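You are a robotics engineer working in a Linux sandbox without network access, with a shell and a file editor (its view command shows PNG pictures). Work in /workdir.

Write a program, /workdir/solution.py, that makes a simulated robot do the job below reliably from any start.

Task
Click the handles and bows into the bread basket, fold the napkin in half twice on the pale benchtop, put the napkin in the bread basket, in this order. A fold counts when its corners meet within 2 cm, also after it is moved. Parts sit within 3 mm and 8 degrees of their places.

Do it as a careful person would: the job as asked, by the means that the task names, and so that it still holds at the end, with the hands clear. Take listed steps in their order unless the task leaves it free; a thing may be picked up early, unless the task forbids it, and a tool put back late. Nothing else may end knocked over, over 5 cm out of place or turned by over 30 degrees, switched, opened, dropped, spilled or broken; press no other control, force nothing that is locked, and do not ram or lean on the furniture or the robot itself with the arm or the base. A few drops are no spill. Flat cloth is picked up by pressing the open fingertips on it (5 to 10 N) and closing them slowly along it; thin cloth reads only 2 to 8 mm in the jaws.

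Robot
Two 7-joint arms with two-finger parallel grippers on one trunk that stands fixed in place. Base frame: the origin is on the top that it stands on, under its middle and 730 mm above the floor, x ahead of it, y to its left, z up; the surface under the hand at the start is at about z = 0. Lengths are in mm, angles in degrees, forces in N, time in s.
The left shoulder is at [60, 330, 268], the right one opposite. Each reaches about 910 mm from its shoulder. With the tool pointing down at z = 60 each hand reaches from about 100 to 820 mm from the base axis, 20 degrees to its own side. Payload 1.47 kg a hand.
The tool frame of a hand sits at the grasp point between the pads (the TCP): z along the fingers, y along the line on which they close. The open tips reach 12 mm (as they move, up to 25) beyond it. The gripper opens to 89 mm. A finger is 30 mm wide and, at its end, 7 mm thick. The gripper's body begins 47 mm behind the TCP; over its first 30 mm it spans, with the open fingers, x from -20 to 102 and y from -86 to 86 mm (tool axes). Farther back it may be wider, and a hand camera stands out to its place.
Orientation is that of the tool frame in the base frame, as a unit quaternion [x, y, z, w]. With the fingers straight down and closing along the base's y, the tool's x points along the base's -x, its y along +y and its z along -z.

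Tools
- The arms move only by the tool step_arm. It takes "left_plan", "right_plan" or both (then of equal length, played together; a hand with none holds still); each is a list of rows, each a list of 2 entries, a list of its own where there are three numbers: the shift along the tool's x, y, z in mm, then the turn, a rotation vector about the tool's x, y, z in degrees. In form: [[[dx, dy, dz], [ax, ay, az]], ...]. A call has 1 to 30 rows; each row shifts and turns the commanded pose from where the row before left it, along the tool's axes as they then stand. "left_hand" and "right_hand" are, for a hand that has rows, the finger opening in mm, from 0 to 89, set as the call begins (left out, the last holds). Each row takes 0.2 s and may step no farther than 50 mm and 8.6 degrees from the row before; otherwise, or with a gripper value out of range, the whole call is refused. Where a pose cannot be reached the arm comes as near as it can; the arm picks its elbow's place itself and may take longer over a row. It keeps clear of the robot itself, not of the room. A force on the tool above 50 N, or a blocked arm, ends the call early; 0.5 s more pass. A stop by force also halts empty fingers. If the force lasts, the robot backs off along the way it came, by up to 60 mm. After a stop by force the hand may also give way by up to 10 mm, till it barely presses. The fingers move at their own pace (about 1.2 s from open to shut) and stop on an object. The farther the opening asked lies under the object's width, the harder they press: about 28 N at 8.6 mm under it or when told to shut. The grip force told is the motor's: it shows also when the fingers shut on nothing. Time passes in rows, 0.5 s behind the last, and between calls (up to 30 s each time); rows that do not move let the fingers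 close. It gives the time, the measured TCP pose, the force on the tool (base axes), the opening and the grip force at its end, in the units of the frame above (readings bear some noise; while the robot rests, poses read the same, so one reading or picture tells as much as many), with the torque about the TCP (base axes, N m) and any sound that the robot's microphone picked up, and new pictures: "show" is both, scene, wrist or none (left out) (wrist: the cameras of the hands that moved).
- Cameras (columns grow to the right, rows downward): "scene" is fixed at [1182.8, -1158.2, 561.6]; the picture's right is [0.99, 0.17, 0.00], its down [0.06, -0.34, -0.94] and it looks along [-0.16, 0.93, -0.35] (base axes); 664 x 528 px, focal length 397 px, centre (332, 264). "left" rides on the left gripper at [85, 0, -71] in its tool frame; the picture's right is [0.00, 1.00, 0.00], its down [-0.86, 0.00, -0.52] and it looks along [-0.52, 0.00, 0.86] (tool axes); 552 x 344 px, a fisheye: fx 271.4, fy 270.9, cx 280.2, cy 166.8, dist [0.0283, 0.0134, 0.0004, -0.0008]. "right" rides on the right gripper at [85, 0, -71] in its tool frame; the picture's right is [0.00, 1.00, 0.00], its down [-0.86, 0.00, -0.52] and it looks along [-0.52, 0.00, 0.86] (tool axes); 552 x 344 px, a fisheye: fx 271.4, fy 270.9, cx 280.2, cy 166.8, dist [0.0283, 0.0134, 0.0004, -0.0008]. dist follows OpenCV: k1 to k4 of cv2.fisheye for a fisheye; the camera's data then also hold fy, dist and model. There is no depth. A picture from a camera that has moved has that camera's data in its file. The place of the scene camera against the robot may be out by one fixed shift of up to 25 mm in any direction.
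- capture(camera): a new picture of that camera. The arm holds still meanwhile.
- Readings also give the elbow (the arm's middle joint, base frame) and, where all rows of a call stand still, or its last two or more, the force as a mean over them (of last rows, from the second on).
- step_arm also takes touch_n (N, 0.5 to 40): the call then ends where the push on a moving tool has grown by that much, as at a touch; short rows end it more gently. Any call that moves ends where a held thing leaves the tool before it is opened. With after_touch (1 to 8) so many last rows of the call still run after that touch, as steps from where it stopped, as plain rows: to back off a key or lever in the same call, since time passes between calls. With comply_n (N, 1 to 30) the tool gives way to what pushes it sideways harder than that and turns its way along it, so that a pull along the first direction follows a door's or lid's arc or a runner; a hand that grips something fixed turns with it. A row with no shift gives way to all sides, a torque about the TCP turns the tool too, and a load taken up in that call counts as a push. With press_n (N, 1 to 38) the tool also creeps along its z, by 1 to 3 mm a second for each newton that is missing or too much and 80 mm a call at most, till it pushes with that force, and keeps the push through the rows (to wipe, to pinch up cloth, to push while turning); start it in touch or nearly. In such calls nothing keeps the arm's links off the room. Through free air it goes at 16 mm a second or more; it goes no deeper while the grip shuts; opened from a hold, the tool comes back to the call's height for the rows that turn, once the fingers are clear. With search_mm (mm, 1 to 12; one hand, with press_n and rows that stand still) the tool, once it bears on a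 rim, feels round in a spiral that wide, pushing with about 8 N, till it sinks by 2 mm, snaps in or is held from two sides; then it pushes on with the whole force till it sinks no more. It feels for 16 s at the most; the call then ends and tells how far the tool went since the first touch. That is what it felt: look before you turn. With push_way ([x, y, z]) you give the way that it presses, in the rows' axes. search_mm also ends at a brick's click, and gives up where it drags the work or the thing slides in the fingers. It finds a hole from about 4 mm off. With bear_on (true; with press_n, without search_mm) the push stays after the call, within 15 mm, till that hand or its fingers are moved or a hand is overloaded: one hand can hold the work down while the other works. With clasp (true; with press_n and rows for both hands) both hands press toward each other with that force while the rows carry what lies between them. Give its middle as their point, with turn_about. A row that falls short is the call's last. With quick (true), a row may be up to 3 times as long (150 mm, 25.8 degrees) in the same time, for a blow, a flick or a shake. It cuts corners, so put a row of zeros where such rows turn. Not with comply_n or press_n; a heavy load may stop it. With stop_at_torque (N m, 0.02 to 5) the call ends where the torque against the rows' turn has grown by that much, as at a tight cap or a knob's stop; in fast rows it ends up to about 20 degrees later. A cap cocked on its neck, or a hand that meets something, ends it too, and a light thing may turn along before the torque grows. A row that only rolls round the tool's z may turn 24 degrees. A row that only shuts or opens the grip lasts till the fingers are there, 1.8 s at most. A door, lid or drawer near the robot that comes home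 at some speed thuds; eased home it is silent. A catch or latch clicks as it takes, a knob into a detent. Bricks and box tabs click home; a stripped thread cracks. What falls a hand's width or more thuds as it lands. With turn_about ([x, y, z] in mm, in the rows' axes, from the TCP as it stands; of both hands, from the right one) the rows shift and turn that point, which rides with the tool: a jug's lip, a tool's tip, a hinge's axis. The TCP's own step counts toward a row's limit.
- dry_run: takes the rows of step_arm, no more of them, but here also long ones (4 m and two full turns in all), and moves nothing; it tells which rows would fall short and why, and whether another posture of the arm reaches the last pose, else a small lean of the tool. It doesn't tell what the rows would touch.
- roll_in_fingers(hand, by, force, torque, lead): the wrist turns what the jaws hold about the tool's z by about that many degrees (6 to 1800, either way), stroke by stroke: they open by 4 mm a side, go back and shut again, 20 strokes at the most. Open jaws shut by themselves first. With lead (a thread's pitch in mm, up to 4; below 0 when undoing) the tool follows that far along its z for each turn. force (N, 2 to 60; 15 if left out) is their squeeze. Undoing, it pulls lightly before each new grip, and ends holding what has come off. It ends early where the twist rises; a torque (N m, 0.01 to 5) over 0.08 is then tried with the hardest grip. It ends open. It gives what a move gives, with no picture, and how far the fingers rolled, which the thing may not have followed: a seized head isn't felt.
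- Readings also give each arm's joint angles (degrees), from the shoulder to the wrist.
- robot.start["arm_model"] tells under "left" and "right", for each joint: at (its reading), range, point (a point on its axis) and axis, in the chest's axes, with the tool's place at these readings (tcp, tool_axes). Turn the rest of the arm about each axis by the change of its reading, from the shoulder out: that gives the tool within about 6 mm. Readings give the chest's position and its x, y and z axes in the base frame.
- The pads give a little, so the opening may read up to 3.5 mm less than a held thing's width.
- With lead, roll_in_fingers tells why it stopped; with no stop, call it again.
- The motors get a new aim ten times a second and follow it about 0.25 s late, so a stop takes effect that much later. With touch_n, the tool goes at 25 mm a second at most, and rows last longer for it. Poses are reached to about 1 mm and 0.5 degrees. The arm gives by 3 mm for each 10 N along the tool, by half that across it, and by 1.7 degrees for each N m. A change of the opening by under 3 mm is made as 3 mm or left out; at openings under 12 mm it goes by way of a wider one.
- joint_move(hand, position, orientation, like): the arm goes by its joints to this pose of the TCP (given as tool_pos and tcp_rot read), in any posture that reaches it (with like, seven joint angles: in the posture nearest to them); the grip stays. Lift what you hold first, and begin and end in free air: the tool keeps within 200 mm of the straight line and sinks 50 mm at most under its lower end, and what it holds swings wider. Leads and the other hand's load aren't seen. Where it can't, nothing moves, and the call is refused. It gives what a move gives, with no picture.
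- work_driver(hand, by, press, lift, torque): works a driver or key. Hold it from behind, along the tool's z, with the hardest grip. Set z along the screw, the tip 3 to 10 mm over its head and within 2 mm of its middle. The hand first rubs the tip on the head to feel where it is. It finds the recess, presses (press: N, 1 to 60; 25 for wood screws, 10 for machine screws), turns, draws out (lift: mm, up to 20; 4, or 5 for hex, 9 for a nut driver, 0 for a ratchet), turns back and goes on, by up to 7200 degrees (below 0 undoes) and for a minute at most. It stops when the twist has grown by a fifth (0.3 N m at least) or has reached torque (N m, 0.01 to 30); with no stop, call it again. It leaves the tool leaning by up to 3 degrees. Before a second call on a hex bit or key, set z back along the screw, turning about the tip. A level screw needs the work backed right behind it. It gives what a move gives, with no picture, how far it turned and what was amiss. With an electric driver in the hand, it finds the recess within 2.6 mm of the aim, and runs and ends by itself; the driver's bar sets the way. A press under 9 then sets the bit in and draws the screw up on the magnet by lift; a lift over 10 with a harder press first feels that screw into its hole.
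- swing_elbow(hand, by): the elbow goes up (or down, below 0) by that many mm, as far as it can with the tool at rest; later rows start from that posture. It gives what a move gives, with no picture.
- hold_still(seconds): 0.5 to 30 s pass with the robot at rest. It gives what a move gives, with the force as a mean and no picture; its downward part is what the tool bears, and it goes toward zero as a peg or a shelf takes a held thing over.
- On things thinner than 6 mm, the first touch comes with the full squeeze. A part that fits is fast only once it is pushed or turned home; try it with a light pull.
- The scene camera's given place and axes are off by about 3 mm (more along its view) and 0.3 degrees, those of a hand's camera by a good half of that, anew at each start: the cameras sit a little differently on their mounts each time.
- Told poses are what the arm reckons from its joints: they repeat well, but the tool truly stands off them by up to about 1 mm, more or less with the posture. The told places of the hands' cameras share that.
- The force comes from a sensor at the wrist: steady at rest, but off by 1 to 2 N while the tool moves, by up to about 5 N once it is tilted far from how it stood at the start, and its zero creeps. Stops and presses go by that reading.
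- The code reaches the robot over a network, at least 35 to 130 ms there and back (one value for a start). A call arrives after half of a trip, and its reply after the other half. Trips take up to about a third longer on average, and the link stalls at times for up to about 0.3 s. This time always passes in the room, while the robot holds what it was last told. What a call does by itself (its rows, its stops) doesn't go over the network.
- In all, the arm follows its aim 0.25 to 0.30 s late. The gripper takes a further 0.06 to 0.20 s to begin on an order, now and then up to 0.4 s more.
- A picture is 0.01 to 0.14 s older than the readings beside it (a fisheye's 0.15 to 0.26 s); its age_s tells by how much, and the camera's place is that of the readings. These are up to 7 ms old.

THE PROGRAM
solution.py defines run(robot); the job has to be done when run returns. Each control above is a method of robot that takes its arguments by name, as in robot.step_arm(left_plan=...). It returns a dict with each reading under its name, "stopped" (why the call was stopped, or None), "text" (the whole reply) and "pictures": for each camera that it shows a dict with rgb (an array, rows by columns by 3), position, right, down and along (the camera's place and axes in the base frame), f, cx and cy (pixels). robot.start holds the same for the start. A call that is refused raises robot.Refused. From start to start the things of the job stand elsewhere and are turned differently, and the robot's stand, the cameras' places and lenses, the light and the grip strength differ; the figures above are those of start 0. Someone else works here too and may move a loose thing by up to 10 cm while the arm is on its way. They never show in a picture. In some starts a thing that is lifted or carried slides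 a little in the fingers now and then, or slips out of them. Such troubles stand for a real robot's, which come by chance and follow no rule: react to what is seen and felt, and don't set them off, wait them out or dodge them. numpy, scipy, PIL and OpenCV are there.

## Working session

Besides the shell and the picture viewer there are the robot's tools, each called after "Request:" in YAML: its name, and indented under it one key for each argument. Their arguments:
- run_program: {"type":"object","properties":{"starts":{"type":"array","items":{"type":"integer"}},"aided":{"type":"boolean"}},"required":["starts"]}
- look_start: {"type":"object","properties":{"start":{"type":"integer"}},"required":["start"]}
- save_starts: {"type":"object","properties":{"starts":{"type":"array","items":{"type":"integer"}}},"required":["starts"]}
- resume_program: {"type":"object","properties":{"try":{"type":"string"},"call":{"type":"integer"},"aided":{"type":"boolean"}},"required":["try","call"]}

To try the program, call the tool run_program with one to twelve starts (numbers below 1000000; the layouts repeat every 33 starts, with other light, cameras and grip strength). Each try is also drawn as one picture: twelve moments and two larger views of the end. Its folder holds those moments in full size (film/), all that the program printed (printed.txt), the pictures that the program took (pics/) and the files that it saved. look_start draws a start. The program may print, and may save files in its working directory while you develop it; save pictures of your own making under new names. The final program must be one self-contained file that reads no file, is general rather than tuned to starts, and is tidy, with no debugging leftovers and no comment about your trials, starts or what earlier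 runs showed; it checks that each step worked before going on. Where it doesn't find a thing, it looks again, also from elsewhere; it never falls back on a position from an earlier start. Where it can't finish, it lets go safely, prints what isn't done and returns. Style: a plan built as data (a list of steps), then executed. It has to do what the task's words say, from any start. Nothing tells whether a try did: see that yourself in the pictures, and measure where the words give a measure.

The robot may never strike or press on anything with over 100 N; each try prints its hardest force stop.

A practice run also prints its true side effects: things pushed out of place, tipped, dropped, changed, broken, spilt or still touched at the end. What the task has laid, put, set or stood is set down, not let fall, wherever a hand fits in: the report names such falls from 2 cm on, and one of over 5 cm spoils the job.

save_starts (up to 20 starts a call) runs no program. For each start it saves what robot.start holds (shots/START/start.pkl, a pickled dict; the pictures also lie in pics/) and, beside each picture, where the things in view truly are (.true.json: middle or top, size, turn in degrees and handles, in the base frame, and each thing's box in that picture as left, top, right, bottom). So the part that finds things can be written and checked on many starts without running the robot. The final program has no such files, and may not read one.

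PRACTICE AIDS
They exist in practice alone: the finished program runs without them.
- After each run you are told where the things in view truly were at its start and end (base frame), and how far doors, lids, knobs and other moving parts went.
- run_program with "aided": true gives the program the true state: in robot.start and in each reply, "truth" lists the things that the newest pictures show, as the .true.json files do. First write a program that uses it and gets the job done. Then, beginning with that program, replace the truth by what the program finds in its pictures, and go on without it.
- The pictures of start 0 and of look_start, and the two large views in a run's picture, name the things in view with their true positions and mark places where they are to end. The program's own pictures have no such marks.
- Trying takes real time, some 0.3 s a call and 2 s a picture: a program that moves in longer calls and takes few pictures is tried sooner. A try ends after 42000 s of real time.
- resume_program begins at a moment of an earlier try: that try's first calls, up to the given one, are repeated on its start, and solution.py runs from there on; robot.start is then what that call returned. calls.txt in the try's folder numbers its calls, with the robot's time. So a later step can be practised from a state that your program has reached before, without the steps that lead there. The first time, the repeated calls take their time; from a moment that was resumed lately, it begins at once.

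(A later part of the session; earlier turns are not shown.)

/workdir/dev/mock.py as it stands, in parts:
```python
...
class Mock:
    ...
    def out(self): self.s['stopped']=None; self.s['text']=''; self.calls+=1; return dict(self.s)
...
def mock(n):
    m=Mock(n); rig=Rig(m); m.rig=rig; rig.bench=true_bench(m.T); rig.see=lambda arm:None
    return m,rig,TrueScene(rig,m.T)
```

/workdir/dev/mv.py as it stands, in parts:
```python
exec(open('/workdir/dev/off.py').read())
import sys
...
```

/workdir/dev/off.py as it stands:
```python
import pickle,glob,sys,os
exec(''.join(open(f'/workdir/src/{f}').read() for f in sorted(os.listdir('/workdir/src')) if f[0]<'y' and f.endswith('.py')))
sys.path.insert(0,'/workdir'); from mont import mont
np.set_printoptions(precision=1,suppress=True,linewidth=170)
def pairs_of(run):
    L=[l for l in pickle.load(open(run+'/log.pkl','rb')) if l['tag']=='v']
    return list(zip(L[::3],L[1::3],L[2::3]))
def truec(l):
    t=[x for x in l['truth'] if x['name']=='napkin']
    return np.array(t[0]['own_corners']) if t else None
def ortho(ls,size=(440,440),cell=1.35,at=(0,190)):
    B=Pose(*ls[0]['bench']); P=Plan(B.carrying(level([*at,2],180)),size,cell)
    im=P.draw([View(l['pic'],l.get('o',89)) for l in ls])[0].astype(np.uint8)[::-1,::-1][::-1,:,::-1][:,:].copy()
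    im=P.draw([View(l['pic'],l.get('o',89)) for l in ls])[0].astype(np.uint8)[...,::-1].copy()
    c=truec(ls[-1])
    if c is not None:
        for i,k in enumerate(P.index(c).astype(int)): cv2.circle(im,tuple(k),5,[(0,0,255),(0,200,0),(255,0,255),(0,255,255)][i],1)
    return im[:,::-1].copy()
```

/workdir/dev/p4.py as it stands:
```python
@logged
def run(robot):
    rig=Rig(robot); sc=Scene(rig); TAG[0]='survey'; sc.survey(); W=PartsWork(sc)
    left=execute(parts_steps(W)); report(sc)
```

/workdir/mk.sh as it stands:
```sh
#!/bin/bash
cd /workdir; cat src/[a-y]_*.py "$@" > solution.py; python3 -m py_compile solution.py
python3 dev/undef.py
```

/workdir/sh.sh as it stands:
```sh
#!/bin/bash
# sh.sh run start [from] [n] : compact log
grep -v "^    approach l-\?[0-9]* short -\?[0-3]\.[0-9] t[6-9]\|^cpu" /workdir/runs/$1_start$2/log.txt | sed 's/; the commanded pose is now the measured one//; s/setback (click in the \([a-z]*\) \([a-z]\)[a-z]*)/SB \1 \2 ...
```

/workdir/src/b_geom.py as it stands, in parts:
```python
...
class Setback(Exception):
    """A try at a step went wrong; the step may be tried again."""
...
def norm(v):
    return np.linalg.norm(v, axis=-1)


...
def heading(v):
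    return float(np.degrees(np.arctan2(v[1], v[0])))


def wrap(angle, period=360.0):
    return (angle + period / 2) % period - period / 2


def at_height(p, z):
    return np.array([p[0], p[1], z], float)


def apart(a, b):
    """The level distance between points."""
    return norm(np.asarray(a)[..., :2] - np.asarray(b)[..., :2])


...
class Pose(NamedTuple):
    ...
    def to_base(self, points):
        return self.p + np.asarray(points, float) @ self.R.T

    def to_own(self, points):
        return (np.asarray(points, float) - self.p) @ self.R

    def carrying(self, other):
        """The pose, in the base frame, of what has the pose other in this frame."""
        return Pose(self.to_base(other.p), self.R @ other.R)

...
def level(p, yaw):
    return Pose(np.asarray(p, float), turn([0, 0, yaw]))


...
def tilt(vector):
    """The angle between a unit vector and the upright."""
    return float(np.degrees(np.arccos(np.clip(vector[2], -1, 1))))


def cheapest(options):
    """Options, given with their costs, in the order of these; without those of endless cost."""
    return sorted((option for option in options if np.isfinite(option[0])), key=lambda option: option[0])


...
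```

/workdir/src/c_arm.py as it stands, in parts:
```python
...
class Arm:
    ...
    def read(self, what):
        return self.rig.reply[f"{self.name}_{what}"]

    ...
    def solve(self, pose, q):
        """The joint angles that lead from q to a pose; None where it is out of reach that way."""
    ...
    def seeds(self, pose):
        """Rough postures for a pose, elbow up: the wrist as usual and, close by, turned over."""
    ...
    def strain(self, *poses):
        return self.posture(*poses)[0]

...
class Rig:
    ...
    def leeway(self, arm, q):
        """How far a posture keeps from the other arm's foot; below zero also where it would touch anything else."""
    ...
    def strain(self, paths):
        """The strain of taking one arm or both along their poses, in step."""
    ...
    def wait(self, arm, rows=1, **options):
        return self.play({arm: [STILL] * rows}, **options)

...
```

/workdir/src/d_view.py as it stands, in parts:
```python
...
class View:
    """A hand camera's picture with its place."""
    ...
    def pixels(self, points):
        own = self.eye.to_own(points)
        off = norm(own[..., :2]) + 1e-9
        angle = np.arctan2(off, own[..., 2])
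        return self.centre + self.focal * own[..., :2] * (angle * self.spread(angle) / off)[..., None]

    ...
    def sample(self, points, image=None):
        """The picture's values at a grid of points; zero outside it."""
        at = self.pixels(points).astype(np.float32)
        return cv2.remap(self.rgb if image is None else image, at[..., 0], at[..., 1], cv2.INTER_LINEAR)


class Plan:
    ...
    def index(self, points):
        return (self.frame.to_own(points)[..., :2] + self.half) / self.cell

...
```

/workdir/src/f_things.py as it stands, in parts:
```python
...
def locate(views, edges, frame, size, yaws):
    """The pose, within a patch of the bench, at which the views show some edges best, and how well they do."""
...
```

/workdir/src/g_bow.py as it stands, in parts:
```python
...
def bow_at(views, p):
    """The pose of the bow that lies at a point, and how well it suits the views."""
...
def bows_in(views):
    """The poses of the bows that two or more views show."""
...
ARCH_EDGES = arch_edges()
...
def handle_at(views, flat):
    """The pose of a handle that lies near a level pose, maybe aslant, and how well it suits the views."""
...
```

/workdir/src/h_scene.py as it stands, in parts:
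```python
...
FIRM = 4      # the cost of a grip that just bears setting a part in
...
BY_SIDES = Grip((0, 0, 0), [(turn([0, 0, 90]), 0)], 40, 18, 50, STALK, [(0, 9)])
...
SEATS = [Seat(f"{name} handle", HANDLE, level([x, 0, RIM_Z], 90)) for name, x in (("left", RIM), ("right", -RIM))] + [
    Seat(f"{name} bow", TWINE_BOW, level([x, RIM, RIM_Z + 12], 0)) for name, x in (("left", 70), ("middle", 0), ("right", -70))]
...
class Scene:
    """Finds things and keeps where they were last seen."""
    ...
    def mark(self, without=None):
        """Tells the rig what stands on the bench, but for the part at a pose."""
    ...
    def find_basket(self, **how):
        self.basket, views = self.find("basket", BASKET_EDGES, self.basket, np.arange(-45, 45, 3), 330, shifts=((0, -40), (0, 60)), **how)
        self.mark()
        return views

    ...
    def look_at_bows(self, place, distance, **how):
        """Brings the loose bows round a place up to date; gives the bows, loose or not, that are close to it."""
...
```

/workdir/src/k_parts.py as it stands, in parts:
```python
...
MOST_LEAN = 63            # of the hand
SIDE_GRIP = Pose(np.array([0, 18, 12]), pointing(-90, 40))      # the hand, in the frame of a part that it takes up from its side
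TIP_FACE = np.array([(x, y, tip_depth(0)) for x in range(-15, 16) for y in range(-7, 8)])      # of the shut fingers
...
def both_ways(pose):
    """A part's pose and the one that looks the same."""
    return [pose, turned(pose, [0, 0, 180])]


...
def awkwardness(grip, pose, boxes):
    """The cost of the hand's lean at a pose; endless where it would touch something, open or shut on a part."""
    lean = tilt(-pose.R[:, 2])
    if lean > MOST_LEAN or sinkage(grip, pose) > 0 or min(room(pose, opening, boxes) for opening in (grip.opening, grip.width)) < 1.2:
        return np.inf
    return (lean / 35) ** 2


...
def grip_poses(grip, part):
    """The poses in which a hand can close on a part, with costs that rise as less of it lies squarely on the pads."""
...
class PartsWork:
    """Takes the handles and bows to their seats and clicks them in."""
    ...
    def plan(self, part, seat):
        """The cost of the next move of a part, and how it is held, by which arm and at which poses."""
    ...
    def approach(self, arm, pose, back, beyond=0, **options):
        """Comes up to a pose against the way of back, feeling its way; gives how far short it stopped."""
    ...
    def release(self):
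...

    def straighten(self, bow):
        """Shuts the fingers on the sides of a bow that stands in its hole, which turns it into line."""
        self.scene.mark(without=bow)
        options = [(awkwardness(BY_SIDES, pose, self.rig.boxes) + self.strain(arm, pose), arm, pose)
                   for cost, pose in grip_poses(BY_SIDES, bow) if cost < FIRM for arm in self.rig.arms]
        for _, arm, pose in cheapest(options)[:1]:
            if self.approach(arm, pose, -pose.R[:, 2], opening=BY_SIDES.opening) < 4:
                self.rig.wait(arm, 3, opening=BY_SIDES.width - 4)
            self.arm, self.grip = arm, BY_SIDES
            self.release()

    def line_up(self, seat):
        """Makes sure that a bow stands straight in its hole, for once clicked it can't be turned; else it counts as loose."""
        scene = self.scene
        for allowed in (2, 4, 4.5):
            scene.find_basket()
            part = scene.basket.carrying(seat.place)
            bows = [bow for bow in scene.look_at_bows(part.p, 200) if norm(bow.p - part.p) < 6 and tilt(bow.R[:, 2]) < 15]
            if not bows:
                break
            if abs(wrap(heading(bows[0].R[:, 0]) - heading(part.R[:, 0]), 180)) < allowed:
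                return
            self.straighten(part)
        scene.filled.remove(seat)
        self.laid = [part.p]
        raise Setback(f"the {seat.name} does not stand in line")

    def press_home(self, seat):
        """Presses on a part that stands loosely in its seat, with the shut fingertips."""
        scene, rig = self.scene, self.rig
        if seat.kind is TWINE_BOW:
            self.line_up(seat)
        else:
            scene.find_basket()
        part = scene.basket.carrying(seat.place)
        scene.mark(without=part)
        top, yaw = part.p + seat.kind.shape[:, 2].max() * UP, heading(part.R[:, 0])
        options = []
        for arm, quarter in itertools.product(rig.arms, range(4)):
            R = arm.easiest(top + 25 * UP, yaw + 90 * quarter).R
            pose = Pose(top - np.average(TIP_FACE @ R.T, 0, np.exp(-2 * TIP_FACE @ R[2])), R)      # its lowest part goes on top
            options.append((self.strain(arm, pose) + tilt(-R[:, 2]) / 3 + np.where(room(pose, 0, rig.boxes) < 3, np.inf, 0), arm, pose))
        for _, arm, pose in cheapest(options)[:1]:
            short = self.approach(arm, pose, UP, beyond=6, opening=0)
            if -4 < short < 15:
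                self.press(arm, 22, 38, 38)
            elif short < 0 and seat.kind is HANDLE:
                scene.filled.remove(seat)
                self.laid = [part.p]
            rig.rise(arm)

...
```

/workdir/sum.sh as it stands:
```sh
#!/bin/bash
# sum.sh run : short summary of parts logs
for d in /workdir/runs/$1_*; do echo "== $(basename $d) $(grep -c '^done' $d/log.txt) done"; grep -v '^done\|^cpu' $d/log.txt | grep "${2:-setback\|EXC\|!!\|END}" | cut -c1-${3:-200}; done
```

```bash
cd /workdir; cat > /tmp/q.py <<'EOF'
exec(open('dev/mock.py').read())
for n in (0,4,14,17,18,20):
    m,rig,ts=mock(n); sc=Scene(rig); sc.board,sc.basket=ts.board,ts.basket; sc.racked=[]; sc.filled=list(SEATS); W=PartsWork(sc); out=[]
    for seat in SEATS[2:]:
        bow=sc.basket.carrying(seat.place); sc.mark(without=bow)
        o=cheapest([(awkwardness(BY_SIDES, pose, rig.boxes) + W.strain(arm, pose), arm, pose) for cost, pose in grip_poses(BY_SIDES, bow) if cost < FIRM for arm in rig.arms])
        out.append('%s %.1f l%.0f n%d'%(o[0][1].name[0],o[0][0],tilt(-o[0][2].R[:,2]),len(o)) if o else None)
    print(n,out)
m,rig,ts=mock(20); sc=Scene(rig); sc.board,sc.basket=level([378,-388,0],86),ts.basket; sc.racked=[]; W=PartsWork(sc); sc.mark()
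L=pickle.load(open('runs/106_start185/log.pkl','rb')); ls=[l for l in L if l['tag']=='fallen_handle_near']; p=np.array([293,-464,20.])
for i in range(0,len(ls),3):
    vs=[View(l['pic'],0,Pose(*l['mount'])) for l in ls[i:i+3]]
    if min(norm(v.eye.p-p) for v in vs)>400: continue
    g=[locate([v],ARCH_EDGES,level(at_height(p,0),0),(160,160),np.arange(0,360,10))[0] for v in vs]
    h,s=max((handle_at(vs,x) for x in g),key=lambda f:f[1]); pl=min([W.plan(q,SEATS[1]) for q in both_ways(h)],key=lambda o:o[0])
    print(int(ls[i]['t']),(vs[2].eye.p-p).round(),'score %.2f'%s,h.to_base([[-40,0,0],[40,0,0],[0,0,48.5]]).round().astype(int).tolist(),'%.0f'%pl[0],pl[1] and pl[1].point)
    if ls[i]['t']>420: break
EOF
python3 /tmp/q.py; timeout 400 python3 dev/mockparts.py 1 17 2>&1 | tail
```

```text
0 [None, 'l 0.9 l20 n18', 'l 0.4 l10 n27']
4 ['r 0.2 l10 n24', 'r 0.0 l0 n31', 'r 0.1 l0 n28']
14 ['l 3.0 l20 n14', 'r 0.3 l0 n29', 'r 0.5 l20 n24']
17 ['l 0.8 l20 n14', 'l 1.5 l30 n16', 'l 3.3 l20 n12']
18 ['r 2.4 l10 n20', 'r 0.4 l0 n31', 'r 0.2 l10 n28']
20 ['l 4.8 l40 n2', 'l 3.9 l30 n15', 'r 2.1 l10 n25']
233 [196.  77. 249.] score 0.17 [[348, -508, 15], [395, -444, 17], [333, -448, 21]] inf None
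256 [138.  51. 249.] score 0.17 [[377, -511, 7], [369, -431, 15], [330, -477, 32]] 117 (0, 0, 48.5)
297 [-134. -101.  199.] score 0.29 [[333, -460, 7], [387, -401, 8], [324, -398, 13]] inf None
330 [ 62. 117. 288.] score 0.19 [[392, -483, 22], [325, -442, 9], [334, -504, 13]] inf None
347 [120. 530. 291.] score 0.17 [[340, -505, 25], [396, -448, 25], [334, -442, 22]] inf None
387 [269.   6. 249.] score 0.24 [[361, -511, 13], [376, -433, 19], [321, -463, 21]] inf None
397 [ 83. 725. 290.] score 0.40 [[311, -488, 31], [282, -417, 9], [251, -468, 28]] 56 (40, 0, 12)
409 [209. -20. 248.] score 0.37 [[320, -422, 8], [253, -466, 7], [311, -483, 21]] 56 (40, 0, 12)
419 [ 125. -134.  143.] score 0.37 [[327, -431, 21], [252, -456, 8], [302, -489, 25]] 57 (40, 0, 12)
429 [ 96. 757. 289.] score 0.43 [[339, -435, 33], [263, -454, 17], [311, -491, 33]] 57 (40, 0, 12)
  h r t0 l30 1;   h r t93 l-43 1;   b r t90 l-60 1;   b r t91 l-9 0;lay t78 z11 [-440.  360.];  b r t66 l-46 1;   b r t180 l-60 0;lay t90 z23 [-200.  280.];  b r t90 l-50 1; 1 left 0 t 382 calls 226 cpu 26
  h l t0 l0 1;   h r t93 l3 0;layh [-520.  120.    9.];  h l t93 l-43 1;   b l t0 l0 1;   b l t90 l-30 1;   b l t90 l-40 1; 17 left 0 t 342 calls 203 cpu 24
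```

```bash
cd /workdir; cat > /tmp/q.py <<'EOF'
exec(open('dev/mock.py').read())
for n in (0,):
    m,rig,ts=mock(n); sc=Scene(rig); sc.board,sc.basket=ts.board,ts.basket; sc.racked=[]; sc.filled=list(SEATS); W=PartsWork(sc); out=[]
    for seat in SEATS[2:3]:
        bow=sc.basket.carrying(seat.place); sc.mark(without=bow); print(bow.p,rig.bench.to_own(bow.p))
        for cost,pose in grip_poses(BY_SIDES,bow):
            if cost<FIRM: print(round(heading(-pose.R[:,0])),round(tilt(-pose.R[:,2])*np.sign(-pose.R[2,0])),'%.1f'%awkwardness(BY_SIDES, pose, rig.boxes),['%.1f'%W.strain(a,pose) for a in rig.arms],['%.0f'%rig.leeway(a,q) for a in rig.arms for s in a.seeds(pose) for q in [a.solve(pose,s)] if q is not None])
EOF
python3 /tmp/q.py
```

```text
[54.4 69.4 58. ] [380.4 332.9  58. ]
-45 -40 1.3 ['inf', 'inf'] ['-1', '-1']
-45 -30 0.7 ['inf', 'inf'] ['-1', '-1']
-45 -20 0.3 ['inf', 'inf'] ['-1', '-1']
-45 -10 0.1 ['inf', 'inf'] ['-1', '-1', '-1', '-1']
-45 0 0.0 ['inf', 'inf'] ['-1', '-1', '-1', '-1']
-45 10 0.1 ['inf', 'inf'] ['-1', '-1', '-1', '-1']
-45 20 0.3 ['inf', 'inf'] ['-1', '-1', '-1', '-1']
-45 30 0.7 ['inf', 'inf'] ['-1', '-1', '-1']
-45 40 inf ['inf', 'inf'] ['-1', '-1']
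135 -40 inf ['inf', 'inf'] ['-1', '-1', '-1']
135 -30 0.7 ['inf', 'inf'] ['-1', '-1', '-1']
135 -20 0.3 ['inf', 'inf'] ['-1', '-1', '-1', '-1']
135 -10 0.1 ['inf', 'inf'] ['-1', '-1', '-1', '-1']
135 0 0.0 ['inf', 'inf'] ['-1', '-1', '-1', '-1']
135 10 0.1 ['inf', 'inf'] ['-1', '-1', '-1', '-1']
135 20 0.3 ['inf', 'inf'] ['-1', '-1']
135 30 inf ['inf', 'inf'] ['-1', '-1']
135 40 inf ['inf', 'inf'] ['-1', '-1']
```

```bash
cd /workdir; cat > /tmp/e1.py <<'EOF'
exec(open('dev/ed.py').read())
s=open('src/k_parts.py').read()
a=s.index('    def straighten'); b=s.index('    def press_home')
s=s[:a]+'''    def straighten(self, bow):
        """Shuts the fingers on the sides of a bow that stands in its hole, which turns it into line; tells whether a hand could."""
        self.scene.mark(without=bow)
        options = cheapest((awkwardness(BY_SIDES, pose, self.rig.boxes) + self.strain(arm, pose), arm, pose)
                           for cost, pose in grip_poses(BY_SIDES, bow) if cost < FIRM for arm in self.rig.arms)
        for _, arm, pose in options[:1]:
            if self.approach(arm, pose, -pose.R[:, 2], opening=BY_SIDES.opening) < 4:
                self.rig.wait(arm, 3, opening=BY_SIDES.width - 4)
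            self.arm, self.grip = arm, BY_SIDES
            self.release()
        return bool(options)

    def line_up(self, seat):
        """Makes sure that a bow stands straight in its hole, for once clicked it can't be turned; else it counts as loose."""
        scene = self.scene
        for allowed in (2, MOST_SKEW, MOST_SKEW):
            scene.find_basket()
            part = scene.basket.carrying(seat.place)
            skew = min((abs(wrap(heading(bow.R[:, 0]) - heading(part.R[:, 0]), 180)) for bow in scene.look_at_bows(part.p, 200)
                        if norm(bow.p - part.p) < 6 and tilt(bow.R[:, 2]) < 15), default=90)
            if skew < allowed or skew > 35 or not self.straighten(part):
                break
        if skew >= MOST_SKEW:
            scene.filled.remove(seat)
            self.laid = [part.p]
            raise Setback(f"the {seat.name} does not stand in line")

'''+s[b:]
s=s.replace("SIDE_GRIP = ","MOST_SKEW = 3.5           # of a bow against the rim\nSIDE_GRIP = ",1)
open('src/k_parts.py','w').write(s)
EOF
python3 /tmp/e1.py; ./mk.sh dev/dbg.py dev/plog.py dev/plog2.py dev/p4.py; timeout 400 python3 dev/mockparts.py 4 2>&1 | tail
```

```text
checked
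  h r t0 l0 1;   h r t93 l-43 1;   b r t90 l-50 1;   b l t103 l25 0;lay t78 z11 [ 40. 120.];  b l t66 l-36 1;   b r t90 l20 0;lay t78 z11 [ 40. 120.];  b l t66 l-36 1; 4 left 0 t 385 calls 229 cpu 27
```

Request:
run_program:
  starts: [166,172,182,185,187,194,195,197]
  aided: true

```text
start 166: the program ran to its end; ended at 1301 s after 863 calls; force stops 0; side effects: none; picture: runs/107_start166/film.png
truly, at the start (base frame, mm): rope handle middle [719.0, -404.0, 44.0], turned 119.0 degrees; rope handle middle [695.0, -361.0, 44.0], turned 119.0 degrees; twine bow middle [545.0, -286.0, 14.0], turned 119.0 degrees; twine bow middle [703.0, -241.0, 11.0], turned 103.0 degrees; twine bow middle [639.0, -184.0, 19.0], turned -156.0 degrees; napkin middle [316.0, -242.0, 14.0], its own corners [[454.0, -189.0, 1.0], [399.0, -233.0, 1.0], [161.0, -260.0, 2.0], [320.0, -299.0, 1.0]], 25% lying open; pale benchtop top [276.0, -247.0, 0.0], turned 135.0 degrees; bread basket top [187.0, 103.0, 5.0], turned 135.0 degrees; handle board middle [665.0, -308.0, 11.0], turned 119.0 degrees; wound flower pot middle [283.0, -657.0, 38.0], turned 135.0 degrees; bread basket middle [187.0, 103.0, 23.0], turned 135.0 degrees
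truly, at the end (base frame, mm): rope handle middle [96.0, 181.0, 68.0], turned 137.0 degrees; twine bow middle [545.0, -286.0, 14.0], turned 119.0 degrees; twine bow middle [703.0, -241.0, 11.0], turned 102.0 degrees; twine bow middle [641.0, -182.0, 19.0], turned -157.0 degrees; napkin middle [316.0, -242.0, 14.0], its own corners [[454.0, -189.0, 1.0], [399.0, -233.0, 1.0], [161.0, -260.0, 2.0], [320.0, -299.0, 1.0]], 25% lying open; pale benchtop top [276.0, -247.0, 0.0], turned 135.0 degrees; bread basket top [182.0, 101.0, 5.0], turned 137.0 degrees; handle board middle [664.0, -306.0, 11.0], turned 118.0 degrees

start 172: the program ran to its end; ended at 876 s after 521 calls; force stops 0; side effects: none; picture: runs/107_start172/film.png
truly, at the start (base frame, mm): rope handle middle [721.0, -382.0, 44.0], turned 132.0 degrees; rope handle middle [687.0, -345.0, 44.0], turned 132.0 degrees; twine bow middle [609.0, -350.0, 19.0], turned 145.0 degrees; twine bow middle [604.0, -179.0, 19.0], turned 117.0 degrees; twine bow middle [693.0, -240.0, 10.0], turned -51.0 degrees; napkin middle [346.0, -124.0, 12.0], its own corners [[492.0, -112.0, 3.0], [425.0, -129.0, 1.0], [180.0, -153.0, 1.0], [352.0, -189.0, 1.0]], 26% lying open; pale benchtop top [276.0, -247.0, 0.0], turned 135.0 degrees; bread basket top [187.0, 103.0, 5.0], turned 135.0 degrees; handle board middle [647.0, -301.0, 11.0], turned 132.0 degrees; bread basket middle [187.0, 103.0, 23.0], turned 135.0 degrees; wound flower pot middle [283.0, -657.0, 38.0], turned 135.0 degrees
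truly, at the end (base frame, mm): rope handle middle [104.0, 183.0, 68.0], turned 135.0 degrees; rope handle middle [270.0, 17.0, 68.0], turned 135.0 degrees; twine bow middle [154.0, -32.0, 49.0], turned -45.0 degrees; twine bow middle [104.0, 17.0, 49.0], turned -46.0 degrees; twine bow middle [54.0, 66.0, 49.0], turned -45.0 degrees; napkin middle [346.0, -124.0, 12.0], its own corners [[492.0, -112.0, 3.0], [425.0, -129.0, 1.0], [180.0, -153.0, 1.0], [352.0, -189.0, 1.0]], 26% lying open; pale benchtop top [276.0, -247.0, 0.0], turned 135.0 degrees; bread basket top [187.0, 100.0, 5.0], turned 135.0 degrees; bread basket middle [187.0, 100.0, 23.0], turned 135.0 degrees; dyed twine ball middle [-283.0, -7.0, 31.0], turned -5.0 degrees; winder base middle [-184.0, -191.0, 37.0], turned 135.0 degrees

start 182: the program ran to its end; ended at 928 s after 588 calls; force stops 0; side effects: none; picture: runs/107_start182/film.png
truly, at the start (base frame, mm): rope handle middle [399.0, -200.0, 44.0], turned 99.0 degrees; rope handle middle [392.0, -151.0, 44.0], turned 99.0 degrees; twine bow middle [305.0, 10.0, 19.0], turned 176.0 degrees; twine bow middle [409.0, -37.0, 25.0], turned 99.0 degrees; twine bow middle [418.0, 35.0, 19.0], turned 180.0 degrees; napkin middle [253.0, 190.0, 14.0], its own corners [[396.0, 155.0, 1.0], [322.0, 159.0, 1.0], [102.0, 259.0, 1.0], [259.0, 126.0, 1.0]], 31% lying open; pale benchtop top [120.0, 230.0, 0.0], turned 90.0 degrees; bread basket top [305.0, 540.0, 5.0], turned 90.0 degrees; handle board middle [382.0, -92.0, 11.0], turned 99.0 degrees; bread basket middle [305.0, 540.0, 23.0], turned 90.0 degrees
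truly, at the end (base frame, mm): rope handle middle [304.0, 654.0, 68.0], turned 90.0 degrees; rope handle middle [305.0, 419.0, 68.0], turned 90.0 degrees; twine bow middle [187.0, 536.0, 49.0], turned -90.0 degrees; twine bow middle [186.0, 606.0, 49.0], turned 91.0 degrees; twine bow middle [187.0, 466.0, 49.0], turned -89.0 degrees; napkin middle [253.0, 190.0, 14.0], its own corners [[396.0, 155.0, 1.0], [322.0, 159.0, 1.0], [102.0, 259.0, 1.0], [259.0, 126.0, 1.0]], 31% lying open; pale benchtop top [120.0, 230.0, 0.0], turned 90.0 degrees; bread basket top [304.0, 537.0, 5.0], turned 90.0 degrees; bread basket middle [304.0, 537.0, 23.0], turned 90.0 degrees; winder base middle [-165.0, 595.0, 37.0], turned 90.0 degrees

start 185: the program ran to its end; ended at 1048 s after 676 calls; force stops 0; side effects: none; picture: runs/107_start185/film.png
truly, at the start (base frame, mm): rope handle middle [370.0, -499.0, 44.0], turned 86.0 degrees; rope handle middle [374.0, -449.0, 44.0], turned 86.0 degrees; twine bow middle [415.0, -258.0, 16.0], turned -160.0 degrees; twine bow middle [417.0, -341.0, 25.0], turned 86.0 degrees; twine bow middle [346.0, -246.0, 10.0], turned -64.0 degrees; napkin middle [241.0, -78.0, 14.0], its own corners [[370.0, -173.0, 1.0], [303.0, -131.0, 1.0], [110.0, 34.0, 1.0], [184.0, -138.0, 1.0]], 29% lying open; pale benchtop top [120.0, -70.0, 0.0], turned 90.0 degrees; bread basket top [305.0, 240.0, 5.0], turned 90.0 degrees; handle board middle [378.0, -389.0, 11.0], turned 86.0 degrees; bread basket middle [305.0, 240.0, 23.0], turned 90.0 degrees
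truly, at the end (base frame, mm): rope handle middle [303.0, 118.0, 68.0], turned 90.0 degrees; rope handle middle [304.0, 353.0, 68.0], turned 90.0 degrees; twine bow middle [186.0, 236.0, 49.0], turned 89.0 degrees; twine bow middle [187.0, 306.0, 49.0], turned 89.0 degrees; twine bow middle [186.0, 166.0, 49.0], turned 90.0 degrees; napkin middle [241.0, -78.0, 14.0], its own corners [[370.0, -173.0, 1.0], [303.0, -131.0, 1.0], [110.0, 34.0, 1.0], [184.0, -138.0, 1.0]], 29% lying open; pale benchtop top [120.0, -70.0, 0.0], turned 90.0 degrees; bread basket top [304.0, 235.0, 5.0], turned 90.0 degrees; bread basket middle [304.0, 235.0, 23.0], turned 90.0 degrees; stave board middle [155.0, 240.0, -174.0], turned 90.0 degrees

start 187: the program ran to its end; ended at 687 s after 410 calls; force stops 0; side effects: none; picture: runs/107_start187/film.png
truly, at the start (base frame, mm): rope handle middle [398.0, -204.0, 44.0], turned 89.0 degrees; rope handle middle [399.0, -154.0, 44.0], turned 89.0 degrees; twine bow middle [347.0, -106.0, 19.0], turned 20.0 degrees; twine bow middle [323.0, -45.0, 9.0], turned 67.0 degrees; twine bow middle [470.0, 35.0, 11.0], turned 95.0 degrees; napkin middle [207.0, 179.0, 14.0], its own corners [[345.0, 140.0, 1.0], [268.0, 157.0, 1.0], [43.0, 229.0, 1.0], [200.0, 104.0, 1.0]], 27% lying open; pale benchtop top [120.0, 230.0, 0.0], turned 90.0 degrees; bread basket top [305.0, 540.0, 5.0], turned 90.0 degrees; handle board middle [401.0, -94.0, 11.0], turned 89.0 degrees; bread basket middle [305.0, 540.0, 23.0], turned 90.0 degrees
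truly, at the end (base frame, mm): rope handle middle [300.0, 419.0, 68.0], turned 89.0 degrees; rope handle middle [301.0, 654.0, 68.0], turned 89.0 degrees; twine bow middle [182.0, 468.0, 49.0], turned -90.0 degrees; twine bow middle [183.0, 607.0, 49.0], turned -90.0 degrees; twine bow middle [183.0, 538.0, 49.0], turned -91.0 degrees; napkin middle [207.0, 179.0, 14.0], its own corners [[345.0, 140.0, 1.0], [268.0, 157.0, 1.0], [43.0, 229.0, 1.0], [200.0, 104.0, 1.0]], 27% lying open; pale benchtop top [120.0, 230.0, 0.0], turned 90.0 degrees; bread basket top [300.0, 537.0, 5.0], turned 90.0 degrees; bread basket middle [300.0, 537.0, 23.0], turned 90.0 degrees; dyed twine ball middle [-105.0, 795.0, 31.0], turned -50.0 degrees; winder base middle [-165.0, 595.0, 37.0], turned 90.0 degrees

start 194: the program ran to its end; ended at 624 s after 400 calls; force stops 0; side effects: none; picture: runs/107_start194/film.png
truly, at the start (base frame, mm): rope handle middle [388.0, -206.0, 44.0], turned 98.0 degrees; rope handle middle [382.0, -157.0, 44.0], turned 98.0 degrees; twine bow middle [312.0, 20.0, 19.0], turned 38.0 degrees; twine bow middle [440.0, -34.0, 11.0], turned -92.0 degrees; twine bow middle [376.0, 47.0, 14.0], turned -58.0 degrees; napkin middle [214.0, 181.0, 13.0], its own corners [[355.0, 143.0, 1.0], [286.0, 149.0, 1.0], [73.0, 243.0, 1.0], [213.0, 117.0, 1.0]], 27% lying open; pale benchtop top [120.0, 230.0, 0.0], turned 90.0 degrees; bread basket top [305.0, 540.0, 5.0], turned 90.0 degrees; handle board middle [374.0, -97.0, 11.0], turned 98.0 degrees; bread basket middle [305.0, 540.0, 23.0], turned 90.0 degrees
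truly, at the end (base frame, mm): rope handle middle [300.0, 420.0, 68.0], turned 89.0 degrees; rope handle middle [302.0, 655.0, 68.0], turned 89.0 degrees; twine bow middle [184.0, 539.0, 49.0], turned -90.0 degrees; twine bow middle [184.0, 609.0, 49.0], turned 90.0 degrees; twine bow middle [183.0, 469.0, 49.0], turned -93.0 degrees; napkin middle [214.0, 181.0, 13.0], its own corners [[355.0, 143.0, 1.0], [286.0, 149.0, 1.0], [73.0, 243.0, 1.0], [213.0, 117.0, 1.0]], 27% lying open; pale benchtop top [120.0, 230.0, 0.0], turned 90.0 degrees; bread basket top [301.0, 538.0, 5.0], turned 90.0 degrees; bread basket middle [301.0, 538.0, 23.0], turned 90.0 degrees; dyed twine ball middle [-105.0, 795.0, 31.0], turned -50.0 degrees; winder base middle [-165.0, 595.0, 37.0], turned 90.0 degrees

start 195: the program ran to its end; ended at 1230 s after 850 calls; force stops 0; side effects: none; picture: runs/107_start195/film.png
truly, at the start (base frame, mm): rope handle middle [317.0, -665.0, 44.0], turned 88.0 degrees; rope handle middle [319.0, -615.0, 44.0], turned 88.0 degrees; twine bow middle [256.0, -505.0, 19.0], turned 71.0 degrees; twine bow middle [415.0, -560.0, 14.0], turned 88.0 degrees; twine bow middle [363.0, -435.0, 19.0], turned -168.0 degrees; napkin middle [89.0, -167.0, 14.0], its own corners [[224.0, -218.0, 1.0], [154.0, -207.0, 1.0], [-45.0, -77.0, 1.0], [87.0, -229.0, 1.0]], 26% lying open; pale benchtop top [70.0, -220.0, 0.0], turned 90.0 degrees; bread basket top [255.0, 90.0, 5.0], turned 90.0 degrees; bread basket middle [255.0, 90.0, 23.0], turned 90.0 degrees; lantern foot middle [-215.0, -665.0, 83.0], turned 90.0 degrees
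truly, at the end (base frame, mm): rope handle middle [252.0, -34.0, 68.0], turned 90.0 degrees; rope handle middle [252.0, 201.0, 68.0], turned 90.0 degrees; twine bow middle [134.0, 84.0, 49.0], turned -91.0 degrees; twine bow middle [134.0, 14.0, 49.0], turned -90.0 degrees; twine bow middle [134.0, 154.0, 49.0], turned -90.0 degrees; napkin middle [89.0, -167.0, 14.0], its own corners [[224.0, -218.0, 1.0], [154.0, -207.0, 1.0], [-45.0, -77.0, 1.0], [87.0, -229.0, 1.0]], 26% lying open; pale benchtop top [70.0, -220.0, 0.0], turned 90.0 degrees; bread basket top [252.0, 84.0, 5.0], turned 90.0 degrees; bread basket middle [252.0, 84.0, 23.0], turned 90.0 degrees

start 197: the program ran to its end; ended at 910 s after 616 calls; force stops 0; side effects: none; picture: runs/107_start197/film.png
truly, at the start (base frame, mm): rope handle middle [381.0, -488.0, 44.0], turned 89.0 degrees; rope handle middle [381.0, -438.0, 44.0], turned 89.0 degrees; twine bow middle [311.0, -315.0, 11.0], turned 90.0 degrees; twine bow middle [416.0, -409.0, 19.0], turned 165.0 degrees; twine bow middle [416.0, -243.0, 17.0], turned -113.0 degrees; napkin middle [227.0, -102.0, 14.0], its own corners [[347.0, -187.0, 1.0], [278.0, -160.0, 1.0], [104.0, 8.0, 1.0], [201.0, -141.0, 8.0]], 26% lying open; pale benchtop top [120.0, -70.0, 0.0], turned 90.0 degrees; bread basket top [305.0, 240.0, 5.0], turned 90.0 degrees; handle board middle [382.0, -378.0, 11.0], turned 89.0 degrees; bread basket middle [305.0, 240.0, 23.0], turned 90.0 degrees
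truly, at the end (base frame, mm): rope handle middle [304.0, 118.0, 68.0], turned 90.0 degrees; rope handle middle [303.0, 353.0, 68.0], turned 90.0 degrees; twine bow middle [185.0, 305.0, 49.0], turned 90.0 degrees; twine bow middle [186.0, 165.0, 49.0], turned -90.0 degrees; twine bow middle [186.0, 235.0, 49.0], turned -90.0 degrees; napkin middle [227.0, -102.0, 14.0], its own corners [[347.0, -187.0, 1.0], [278.0, -160.0, 1.0], [104.0, 8.0, 1.0], [201.0, -141.0, 8.0]], 26% lying open; pale benchtop top [120.0, -70.0, 0.0], turned 90.0 degrees; bread basket top [303.0, 236.0, 5.0], turned 90.0 degrees; bread basket middle [303.0, 236.0, 23.0], turned 90.0 degrees
```

```bash
cd /workdir; ./sum.sh 107 "setback\|EXC\|!!\|END\| sw " 130 | sed 's/setback (click in the //' | uniq -c | cut -c1-140 | head -80; grep -h "see.* Y\|straightened" runs/107_*/log.txt | sed "s/.*\] y\(-\?[0-9]*\) Y\(-\?[0-9]*\).*/Y\2(e\1)/; s/.*straightened.*/S/" | tr '\n' ' '; ./sh.sh 107 166 1 40
```

```text
      1 == 107_start166 1 done
      1 left handle): the handle has slipped
      1 left handle): the left handle has not clicked
      2 right handle): the fallen handle is nowhere to be seen
      1 right handle): no hand gets at the handle
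      2 right handle): the fingers missed the handle
      1 EXC TimeoutError('limit') [('run', 2186), ('execute', 2006), ('click_in', 1579), ('set_in', 1558), ('fetch_handle', 1539), ('find_
      1 == 107_start172 5 done
      1    !! step_arm 96.2 stopped in row 5 (right hand): the held thing left the tool; the commanded pose is now the measured one
      1 left handle): the handle has slipped
      1    !! joint_move 432.7 stopped (right hand): the held thing left the tool; the commanded pose is now the measured one
      1    sw the right arm was held up: stopped (right hand): the held thing left the tool; the commanded pose is now the measured one [5
      1 middle bow): the bow has slipped
      1 middle bow): the middle bow does not stand in line
      1 END 875 basket [310,219] 0 ['[117,0,68]y0t0', '[-117,0,68]y0t0', '[-70,117,49]y0t0', '[0,117,49]y-1t0', '[70,118,49]y0t0']
      1 == 107_start182 5 done
      1 left handle): the handle has slipped
      1 right handle): the fingers missed the handle
      1 END 928 basket [307,217] 0 ['[117,0,68]y0t0', '[-118,-1,68]y0t0', '[-1,117,49]y0t0', '[69,118,49]y1t0', '[-71,117,49]y1t0']
      1 == 107_start185 5 done
      1    sw the right arm finds no way to [192. 311. 190.] [61.0, 33.0, 8.0, 86.0, 23.0, 87.0, 68.0]
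      1 left bow): the right arm can't get there
      1    sw the right arm finds no way to [193. 232. 190.] [61.0, 6.0, 10.0, 114.0, 14.0, 59.0, 97.0]
      1    !! joint_move 558.9 stopped (right hand): the held thing left the tool; the commanded pose is now the measured one
      1    sw the right arm was held up: stopped (right hand): the held thing left the tool; the commanded pose is now the measured one [7
      1 middle bow): the bow has slipped
      1    sw the right arm finds no way to [193. 232. 190.] [58.0, 8.0, 7.0, 111.0, 14.0, 60.0, 95.0]
      1    sw the right arm finds no way to [192. 235. 190.] [68.0, 22.0, 2.0, 101.0, 0.0, 42.0, 77.0]
      1 middle bow): the right arm can't get there
      1    sw the right arm finds no way to [187. 242. 190.] [60.0, 16.0, -1.0, 105.0, 1.0, 43.0, 167.0]
      1 middle bow): the right arm can't get there
      1 middle bow): the middle bow has not clicked
      1 END 1048 basket [308,215] 0 ['[-117,1,68]y0t0', '[118,0,68]y0t0', '[1,118,49]y-1t0', '[71,117,49]y-1t0', '[-69,118,49]y0t0']
      1 == 107_start187 5 done
      1 right bow): the left hand can't bring the right bow to its seat
      1 END 687 basket [311,224] 0 ['[-118,0,68]y-1t0', '[117,-1,68]y-1t0', '[-69,118,49]y0t0', '[70,117,49]y0t0', '[1,117,49]y-1t0']
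      1 == 107_start194 5 done
      1 END 624 basket [313,223] 0 ['[-118,1,68]y-1t0', '[117,-1,68]y-1t0', '[1,117,49]y0t0', '[71,117,49]y0t0', '[-69,118,49]y-3t0']
      1 == 107_start195 5 done
      1 right bow): no loose bow is to be seen
      8 right bow): the bow is not where it was
      1 END 1230 basket [309,223] 0 ['[-118,0,68]y0t0', '[117,0,68]y0t0', '[0,118,49]y-1t0', '[-70,118,49]y0t0', '[70,118,49]y0t0']
      1 == 107_start197 5 done
      1    !! step_arm 276.7 stopped in row 10 (right hand): the arm was blocked; the commanded pose is now the measured one
      1    sw the right arm finds no way to [193. 231. 190.] [59.0, 7.0, 12.0, 113.0, 13.0, 60.0, 96.0]
      1    sw the right arm finds no way to [193. 234. 190.] [68.0, 21.0, 2.0, 102.0, 1.0, 42.0, 76.0]
      1 middle bow): the right arm can't get there
      1    sw the right arm finds no way to [187. 241. 190.] [59.0, 16.0, -0.0, 106.0, 4.0, 42.0, 165.0]
      1 middle bow): the right arm can't get there
      1 END 910 basket [311,220] 0 ['[-118,-1,68]y0t0', '[117,0,68]y0t0', '[69,118,49]y0t0', '[-71,117,49]y0t0', '[-1,117,49]y0t0']
Y0(e1) Y-27(e-0) Y-27(e-0) Y23(e1) S Y-1(e0) Y0(e-0) Y-3(e1) S Y0(e0) Y9(e0) S Y0(e1) Y1(e0) Y6(e2) S Y-1(e2) Y-9(e-2) S Y-1(e-2) Y-1(e-0) Y-1(e-0) Y-1(e-2) Y-5(e1) S Y0(e1) Y-11(e0) S Y0(e0) Y-1(e-0) Y0(e1) Y0(e1) Y6(e1) S Y0(e0) Y-3(e-0) Y-14(e-0) S Y0(e0) Y-1(e-0) Y0(e0) Y0(e-1) Y-4(e-1) S Y0(e-1) Y0(e1) Y0(e0) Y-2(e1) S Y0(e1)   95 take top r l30 hold [0,13] o 9.2  firm
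    approach l30 short -5.8 t0
   dabs 115 0  o 0.0
SB left h: the handle has slipped
  139 take top r l-22 hold [-1,11] o 12.8  firm
    approach l-22 short 10.8 t0
   dabs 266 38 [-0.2,-0.7,9.9] [0.7,1.0,9.4] [-3.0,1.7,3.2] [-2.4,2.0,9.4] [-3.0,2.9,3.0] o 12.0
   pressed 25 270 False dz 2.6
    approach l-22 short 11.6 t0
   dabs 318 15 [-0.3,0.1,11.4] [2.1,-0.2,11.2] [-0.8,-1.3,10.5] [-2.8,-2.0,11.0] [-1.6,2.1,3.8] o 12.0
    approach l14 short -5.7 
SB left h: the left handle has not clicked
   fallen 230 t93(93) d[1.5,-0.1,1.8] y-1 at[106,112,12]
  409 take foot r l-3 hold [0,2] o 12.4 t93(93) d[1.5,-0.1,1.8] y-1 at[106,112,12] 
   laid [-400,360]
   fallen 230 t93(93) d[0.0,0.6,0.6] y0 at[604,-487,7]
  465 take foot r l-43 hold [-10,2] o 11.5 t93(93) d[0.0,0.6,0.6] y0 at[604,-487,7] firm
    approach l-43 short 5.7 t93
   laid [-400,360]
   fallen 230 t93(93) d[0.2,0.0,0.6] y0 at[603,-489,7]
  515 take foot r l-53 hold [-11,3] o 11.5 t93(93) d[0.2,0.0,0.6] y0 at[603,-489,7] firm
    approach l40 short 8.5 t0
   dabs 609 23 [1.1,-1.0,8.4] [-0.3,1.1,8.7] [0.6,-2.1,2.7] [1.0,-2.0,2.5] [1.0,-1.8,-1.6] o 14.5
    approach l14 short -0.3 
   pressed 38 639 True z 124
DONE left handle
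      2 SB right h: the fallen handle is nowhere to be seen
   fallen 230 t87(0) d[-630.5,539.1,43.0] y-85 at[96,181,68]
SB right h: no hand gets at the handle
   fallen 230 t78(0) d[-593.6,506.6,52.2] y21 at[96,181,68]
SB right h: the fingers missed the handle
   fallen 230 t106(0) d[-634.6,557.1,45.3] y-44 at[96,181,68]
SB right h: the fingers missed the handle
EXC TimeoutError('limit') [('run', 2186), ('execute', 2006), ('click_in', 1579), ('set_in', 1558), ('fetch_handle', 1539), ('find_falle
```

```bash
cd /workdir; cat > /tmp/q.py <<'EOF'
exec(open('dev/off.py').read())
def I(v): return str(np.round(v).astype(int).tolist()).replace(' ','')
L=pickle.load(open('runs/107_start166/log.pkl','rb')); B=Pose(*L[-1]['bench']); last=None; n=0
for l in L:
    s=[I(B.to_own(t['centre']))+'t%d'%t['tilt'] for t in l['truth'] if t['name']=='rope handle']
    if s!=last and l['t']>80 and s and n<14: print(int(l['t']),l['tag'],'tool',I(B.to_own(l['tool'][0])),l['o'],*s); n+=1
    if s: last=s
EOF
python3 /tmp/q.py | cut -c1-150; ./sh.sh 107 195 1 100 | grep -A30 "DONE middle bow"; ./sh.sh 107 182 1 14; ./sh.sh 107 197 1 100 | grep -B4 -A3 blocked
```

```text
101 measure tool [300,217,237] 9.2 [-417,197,44]t0 [322,223,208]t48
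103 measure tool [203,191,236] 9.2 [-417,197,44]t0 [225,196,207]t48
106 measure tool [384,192,162] 8.8 [-417,197,44]t0 [381,190,159]t30
122 approach tool [-253,183,177] 0.0 [-417,197,44]t0 [-237,187,177]t29
144 measure tool [329,233,236] 11.5 [320,232,196]t17 [312,251,227]t110
146 measure tool [401,304,236] 11.5 [392,303,197]t17 [384,322,228]t110
152 measure tool [384,251,162] 12.0 [387,243,123]t17 [371,230,153]t109
326 approach tool [330,233,236] 0.0 [494,226,19]t119 [381,270,12]t93
328 approach tool [399,304,236] 0.0 [494,226,18]t117 [381,270,12]t93
339 fallen_handle_near tool [339,180,216] 0.0 [495,224,7]t93 [381,270,12]t93
432 fallen_handle_near tool [-386,284,217] 0.0 [495,224,7]t93 [-395,337,7]t93
482 fallen_handle_near tool [-385,284,216] 0.0 [495,224,7]t93 [-396,339,7]t93
523 measure tool [302,219,236] 11.5 [495,224,7]t93 [280,255,219]t57
524 measure tool [204,192,236] 11.5 [495,224,7]t93 [182,227,219]t58
DONE middle bow
      8    see []
SB right b: no loose bow is to be seen
      4    see []
SB right b: the bow is not where it was
      4    see []
SB right b: the bow is not where it was
      4    see []
SB right b: the bow is not where it was
      4    see []
SB right b: the bow is not where it was
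      4    see []
SB right b: the bow is not where it was
      4    see []
SB right b: the bow is not where it was
      4    see []
SB right b: the bow is not where it was
      4    see []
SB right b: the bow is not where it was
   see []
  1056 take loops r l20 hold [6,-1] o 38.6 t180(180) d[0.4,-0.3,0.3] y-1 
   measure [-0.6,0.3,-0.0] t179(180) d[1.3,0.2,-0.3] y-0 
    approach l-58 short 0.1 t100
   laid [-520,200]
    approach l-60 short 3.8 
  1104 take loops r l-60 hold [-12,-2] o 37.8 t180(180) d[0.2,0.5,-0.7] y-1 
   measure [-1.2,-1.4,-1.2] t179(180) d[-0.6,-0.1,-0.9] y-1 
   laid [-520,200]
  1146 take loops r l-36 hold [-7,4] o 38.6 t66(66) d[0.5,0.1,0.7] y1 firm
   measure [-0.3,0.0,-0.2] t69(66) d[0.3,0.7,-0.1] y0 firm
   measure [0.4,0.9,0.6] t52(47) d[-0.8,0.9,-0.4] y0 firm
  89 take top l l0 hold [0,12] o 8.9  firm
SB left h: the handle has slipped
  125 take top l l0 hold [0,13] o 8.9  firm
    approach l0 short 5.3 t0
   dabs 156 3 [0.3,-0.7,5.7] [-1.1,0.8,5.7] [1.6,0.5,-2.0] o 10.3
   pressed 25 161 True dz -3.9
DONE left handle
   fallen 230 t97(101) d[-1.5,-1.5,-4.5] y-56 at[452,-206,18]
  224 take foot r l-17 hold [0,2] o 11.5 t97(101) d[-1.5,-1.5,-4.5] y-56 at[452,-206,18] 
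   laid [80,120]
   fallen 230 t93(93) d[1.2,-1.5,0.6] y-0 at[392,326,7]
  280 take foot l l-43 hold [-10,3] o 11.3 t93(93) d[1.2,-1.5,0.6] y-0 at[392,326,7] firm
    approach l-43 short 5.2 t93
   laid [520,120]
   pressed 25 155 False dz 0.2
    approach l20 short 10.2 t0
   dabs 253 33 [-0.3,0.7,10.3] [1.2,-1.1,10.2] [1.4,3.3,8.9] [1.7,3.7,8.4] [2.4,4.6,2.2] o 11.5
    approach l-14 short -0.2 
   !! step_arm 276.7 stopped in row 10 (right hand): the arm was blocked
   pressed 38 278 True z 126
DONE left handle
  298 take top r l-0 hold [-1,13] o 8.7  firm
```

```bash
cd /workdir; cat > /tmp/q.py <<'EOF'
exec(open('dev/off.py').read())
L=pickle.load(open('runs/107_start195/log.pkl','rb')); ls=[l for l in L if l['tag']=='look_at_bows' and 690<l['t']<1056]; ims=[]
for i in range(0,len(ls),3):
    vs=[View(l['pic'],0,Pose(*l['mount'])) for l in ls[i:i+3]]
    if vs[0].eye.p[2]<240:
        T=[t for t in ls[i+2]['truth'] if t['name']=='twine bow' and t['centre'][2]<40]
        p=np.array(T[0]['centre']) if T else np.array([415,-560,14.])
        b,m=bow_at(vs,p); print(int(ls[i]['t']),p,T and T[0]['tilt'],(np.mean([v.eye.p for v in vs],0)-p).round(),'match %.0f'%m,[x.p.round() for x in bows_in(vs)])
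        if len(ims)<6: ims.append(cv2.resize(ls[i+2]['pic']['rgb'][...,::-1],None,fx=.7,fy=.7))
cv2.imwrite('/tmp/m.png',np.vstack([np.hstack(ims[:3]),np.hstack(ims[3:6])]))
EOF
python3 /tmp/q.py
```

```text
759 [ 415. -560.   14.] 180 [-316.  683.  219.] match nan [array([135.,  83.,  58.])]
810 [ 415. -560.   14.] 180 [-248.  661.  212.] match nan [array([134., 153.,  57.]), array([134.,  83.,  57.])]
863 [ 415. -560.   14.] 180 [-295.  634.  219.] match nan [array([135.,  83.,  58.]), array([135., 153.,  59.])]
914 [ 415. -560.   14.] 180 [-144.  715.  173.] match nan [array([134., 153.,  56.]), array([134.,  82.,  57.])]
965 [ 415. -560.   14.] 180 [-250.  607.  210.] match nan [array([134., 154.,  57.]), array([134.,  83.,  57.])]
1014 [ 415. -560.   14.] 180 [-236.  629.  205.] match nan [array([135., 153.,  57.]), array([134.,  83.,  57.])]
1033 [ 415. -560.   14.] 180 [ -1. -53. 181.] match 417 [array([ 415., -560.,    4.])]
numpy/_core/fromnumeric.py:3860: RuntimeWarning: Mean of empty slice.
  return _methods._mean(a, axis=axis, dtype=dtype,
numpy/_core/_methods.py:144: RuntimeWarning: invalid value encountered in scalar divide
  ret = ret.dtype.type(ret / rcount)
```

View /tmp/m.png

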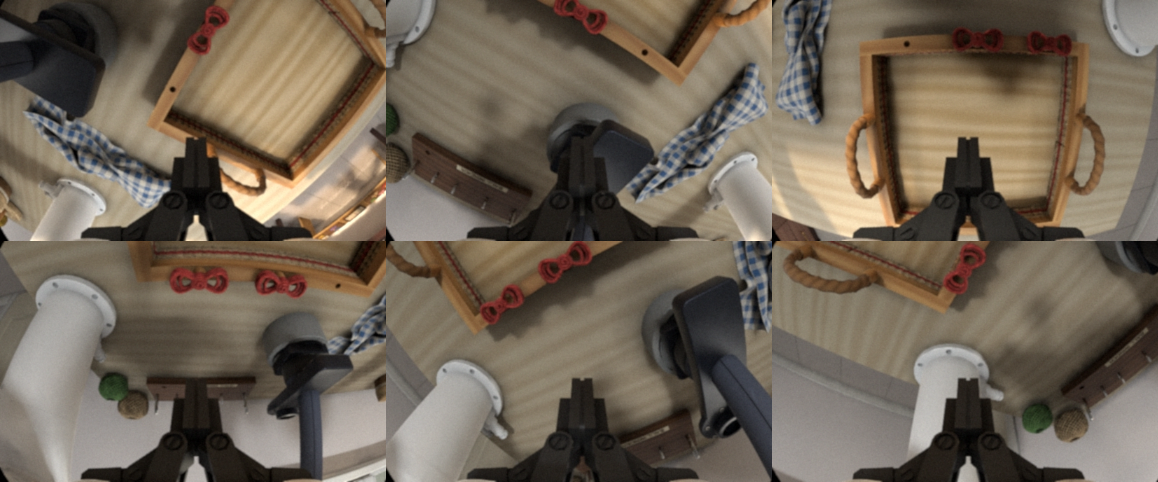

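```bash
cd /workdir; cat > /tmp/q.py <<'EOF'
exec(open('dev/off.py').read())
import warnings; warnings.simplefilter('ignore')
L=pickle.load(open('runs/107_start195/log.pkl','rb')); ls=[l for l in L if l['tag']=='look_at_bows' and l['t']<1056]; ims=[]; p=np.array([415,-560,4.])
for i in range(0,len(ls),3):
    vs=[View(l['pic'],0,Pose(*l['mount'])) for l in ls[i:i+3]]
    e=np.mean([v.eye.p for v in vs],0)
    if apart(e,p)<330 and e[2]>240 and (ls[i]['t']<800 or ls[i]['t']>1000):
        b,m=bow_at(vs,p); print(int(ls[i]['t']),(e-p).round(),[int(v.sample(p[None,None],v.free).all()) for v in vs],[v.pixels(p).round().tolist() for v in vs][2],'match %.0f'%m,[x.p.round().tolist() for x in bows_in(vs)])
EOF
python3 /tmp/q.py
```

```text
242 [ -7.  65. 303.] [1, 1, 0] [342.0, -14.0] match 324 [[360.0, -427.0, 19.0], [263.0, -508.0, 17.0]]
527 [ -7.  65. 304.] [1, 1, 0] [342.0, -15.0] match 307 []
544 [-57.  -6. 304.] [1, 1, 0] [274.0, -61.0] match 298 []
610 [ -7.  65. 303.] [1, 1, 0] [342.0, -15.0] match 298 []
629 [-56.  -6. 304.] [1, 1, 0] [274.0, -61.0] match 286 []
665 [ -7.  65. 304.] [1, 1, 0] [341.0, -14.0] match 315 []
683 [-56.  -6. 304.] [1, 1, 0] [274.0, -61.0] match 310 []
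718 [ -7.  65. 304.] [1, 1, 0] [340.0, -13.0] match 315 []
738 [-57.  -6. 303.] [1, 1, 0] [273.0, -61.0] match 307 []
769 [ -7.  65. 303.] [1, 1, 0] [340.0, -14.0] match 308 []
790 [-57.  -6. 303.] [1, 1, 0] [274.0, -60.0] match 319 []
1025 [-50.  -8. 303.] [1, 1, 0] [235.0, -25.0] match 342 [[414.0, -560.0, 3.0]]
```

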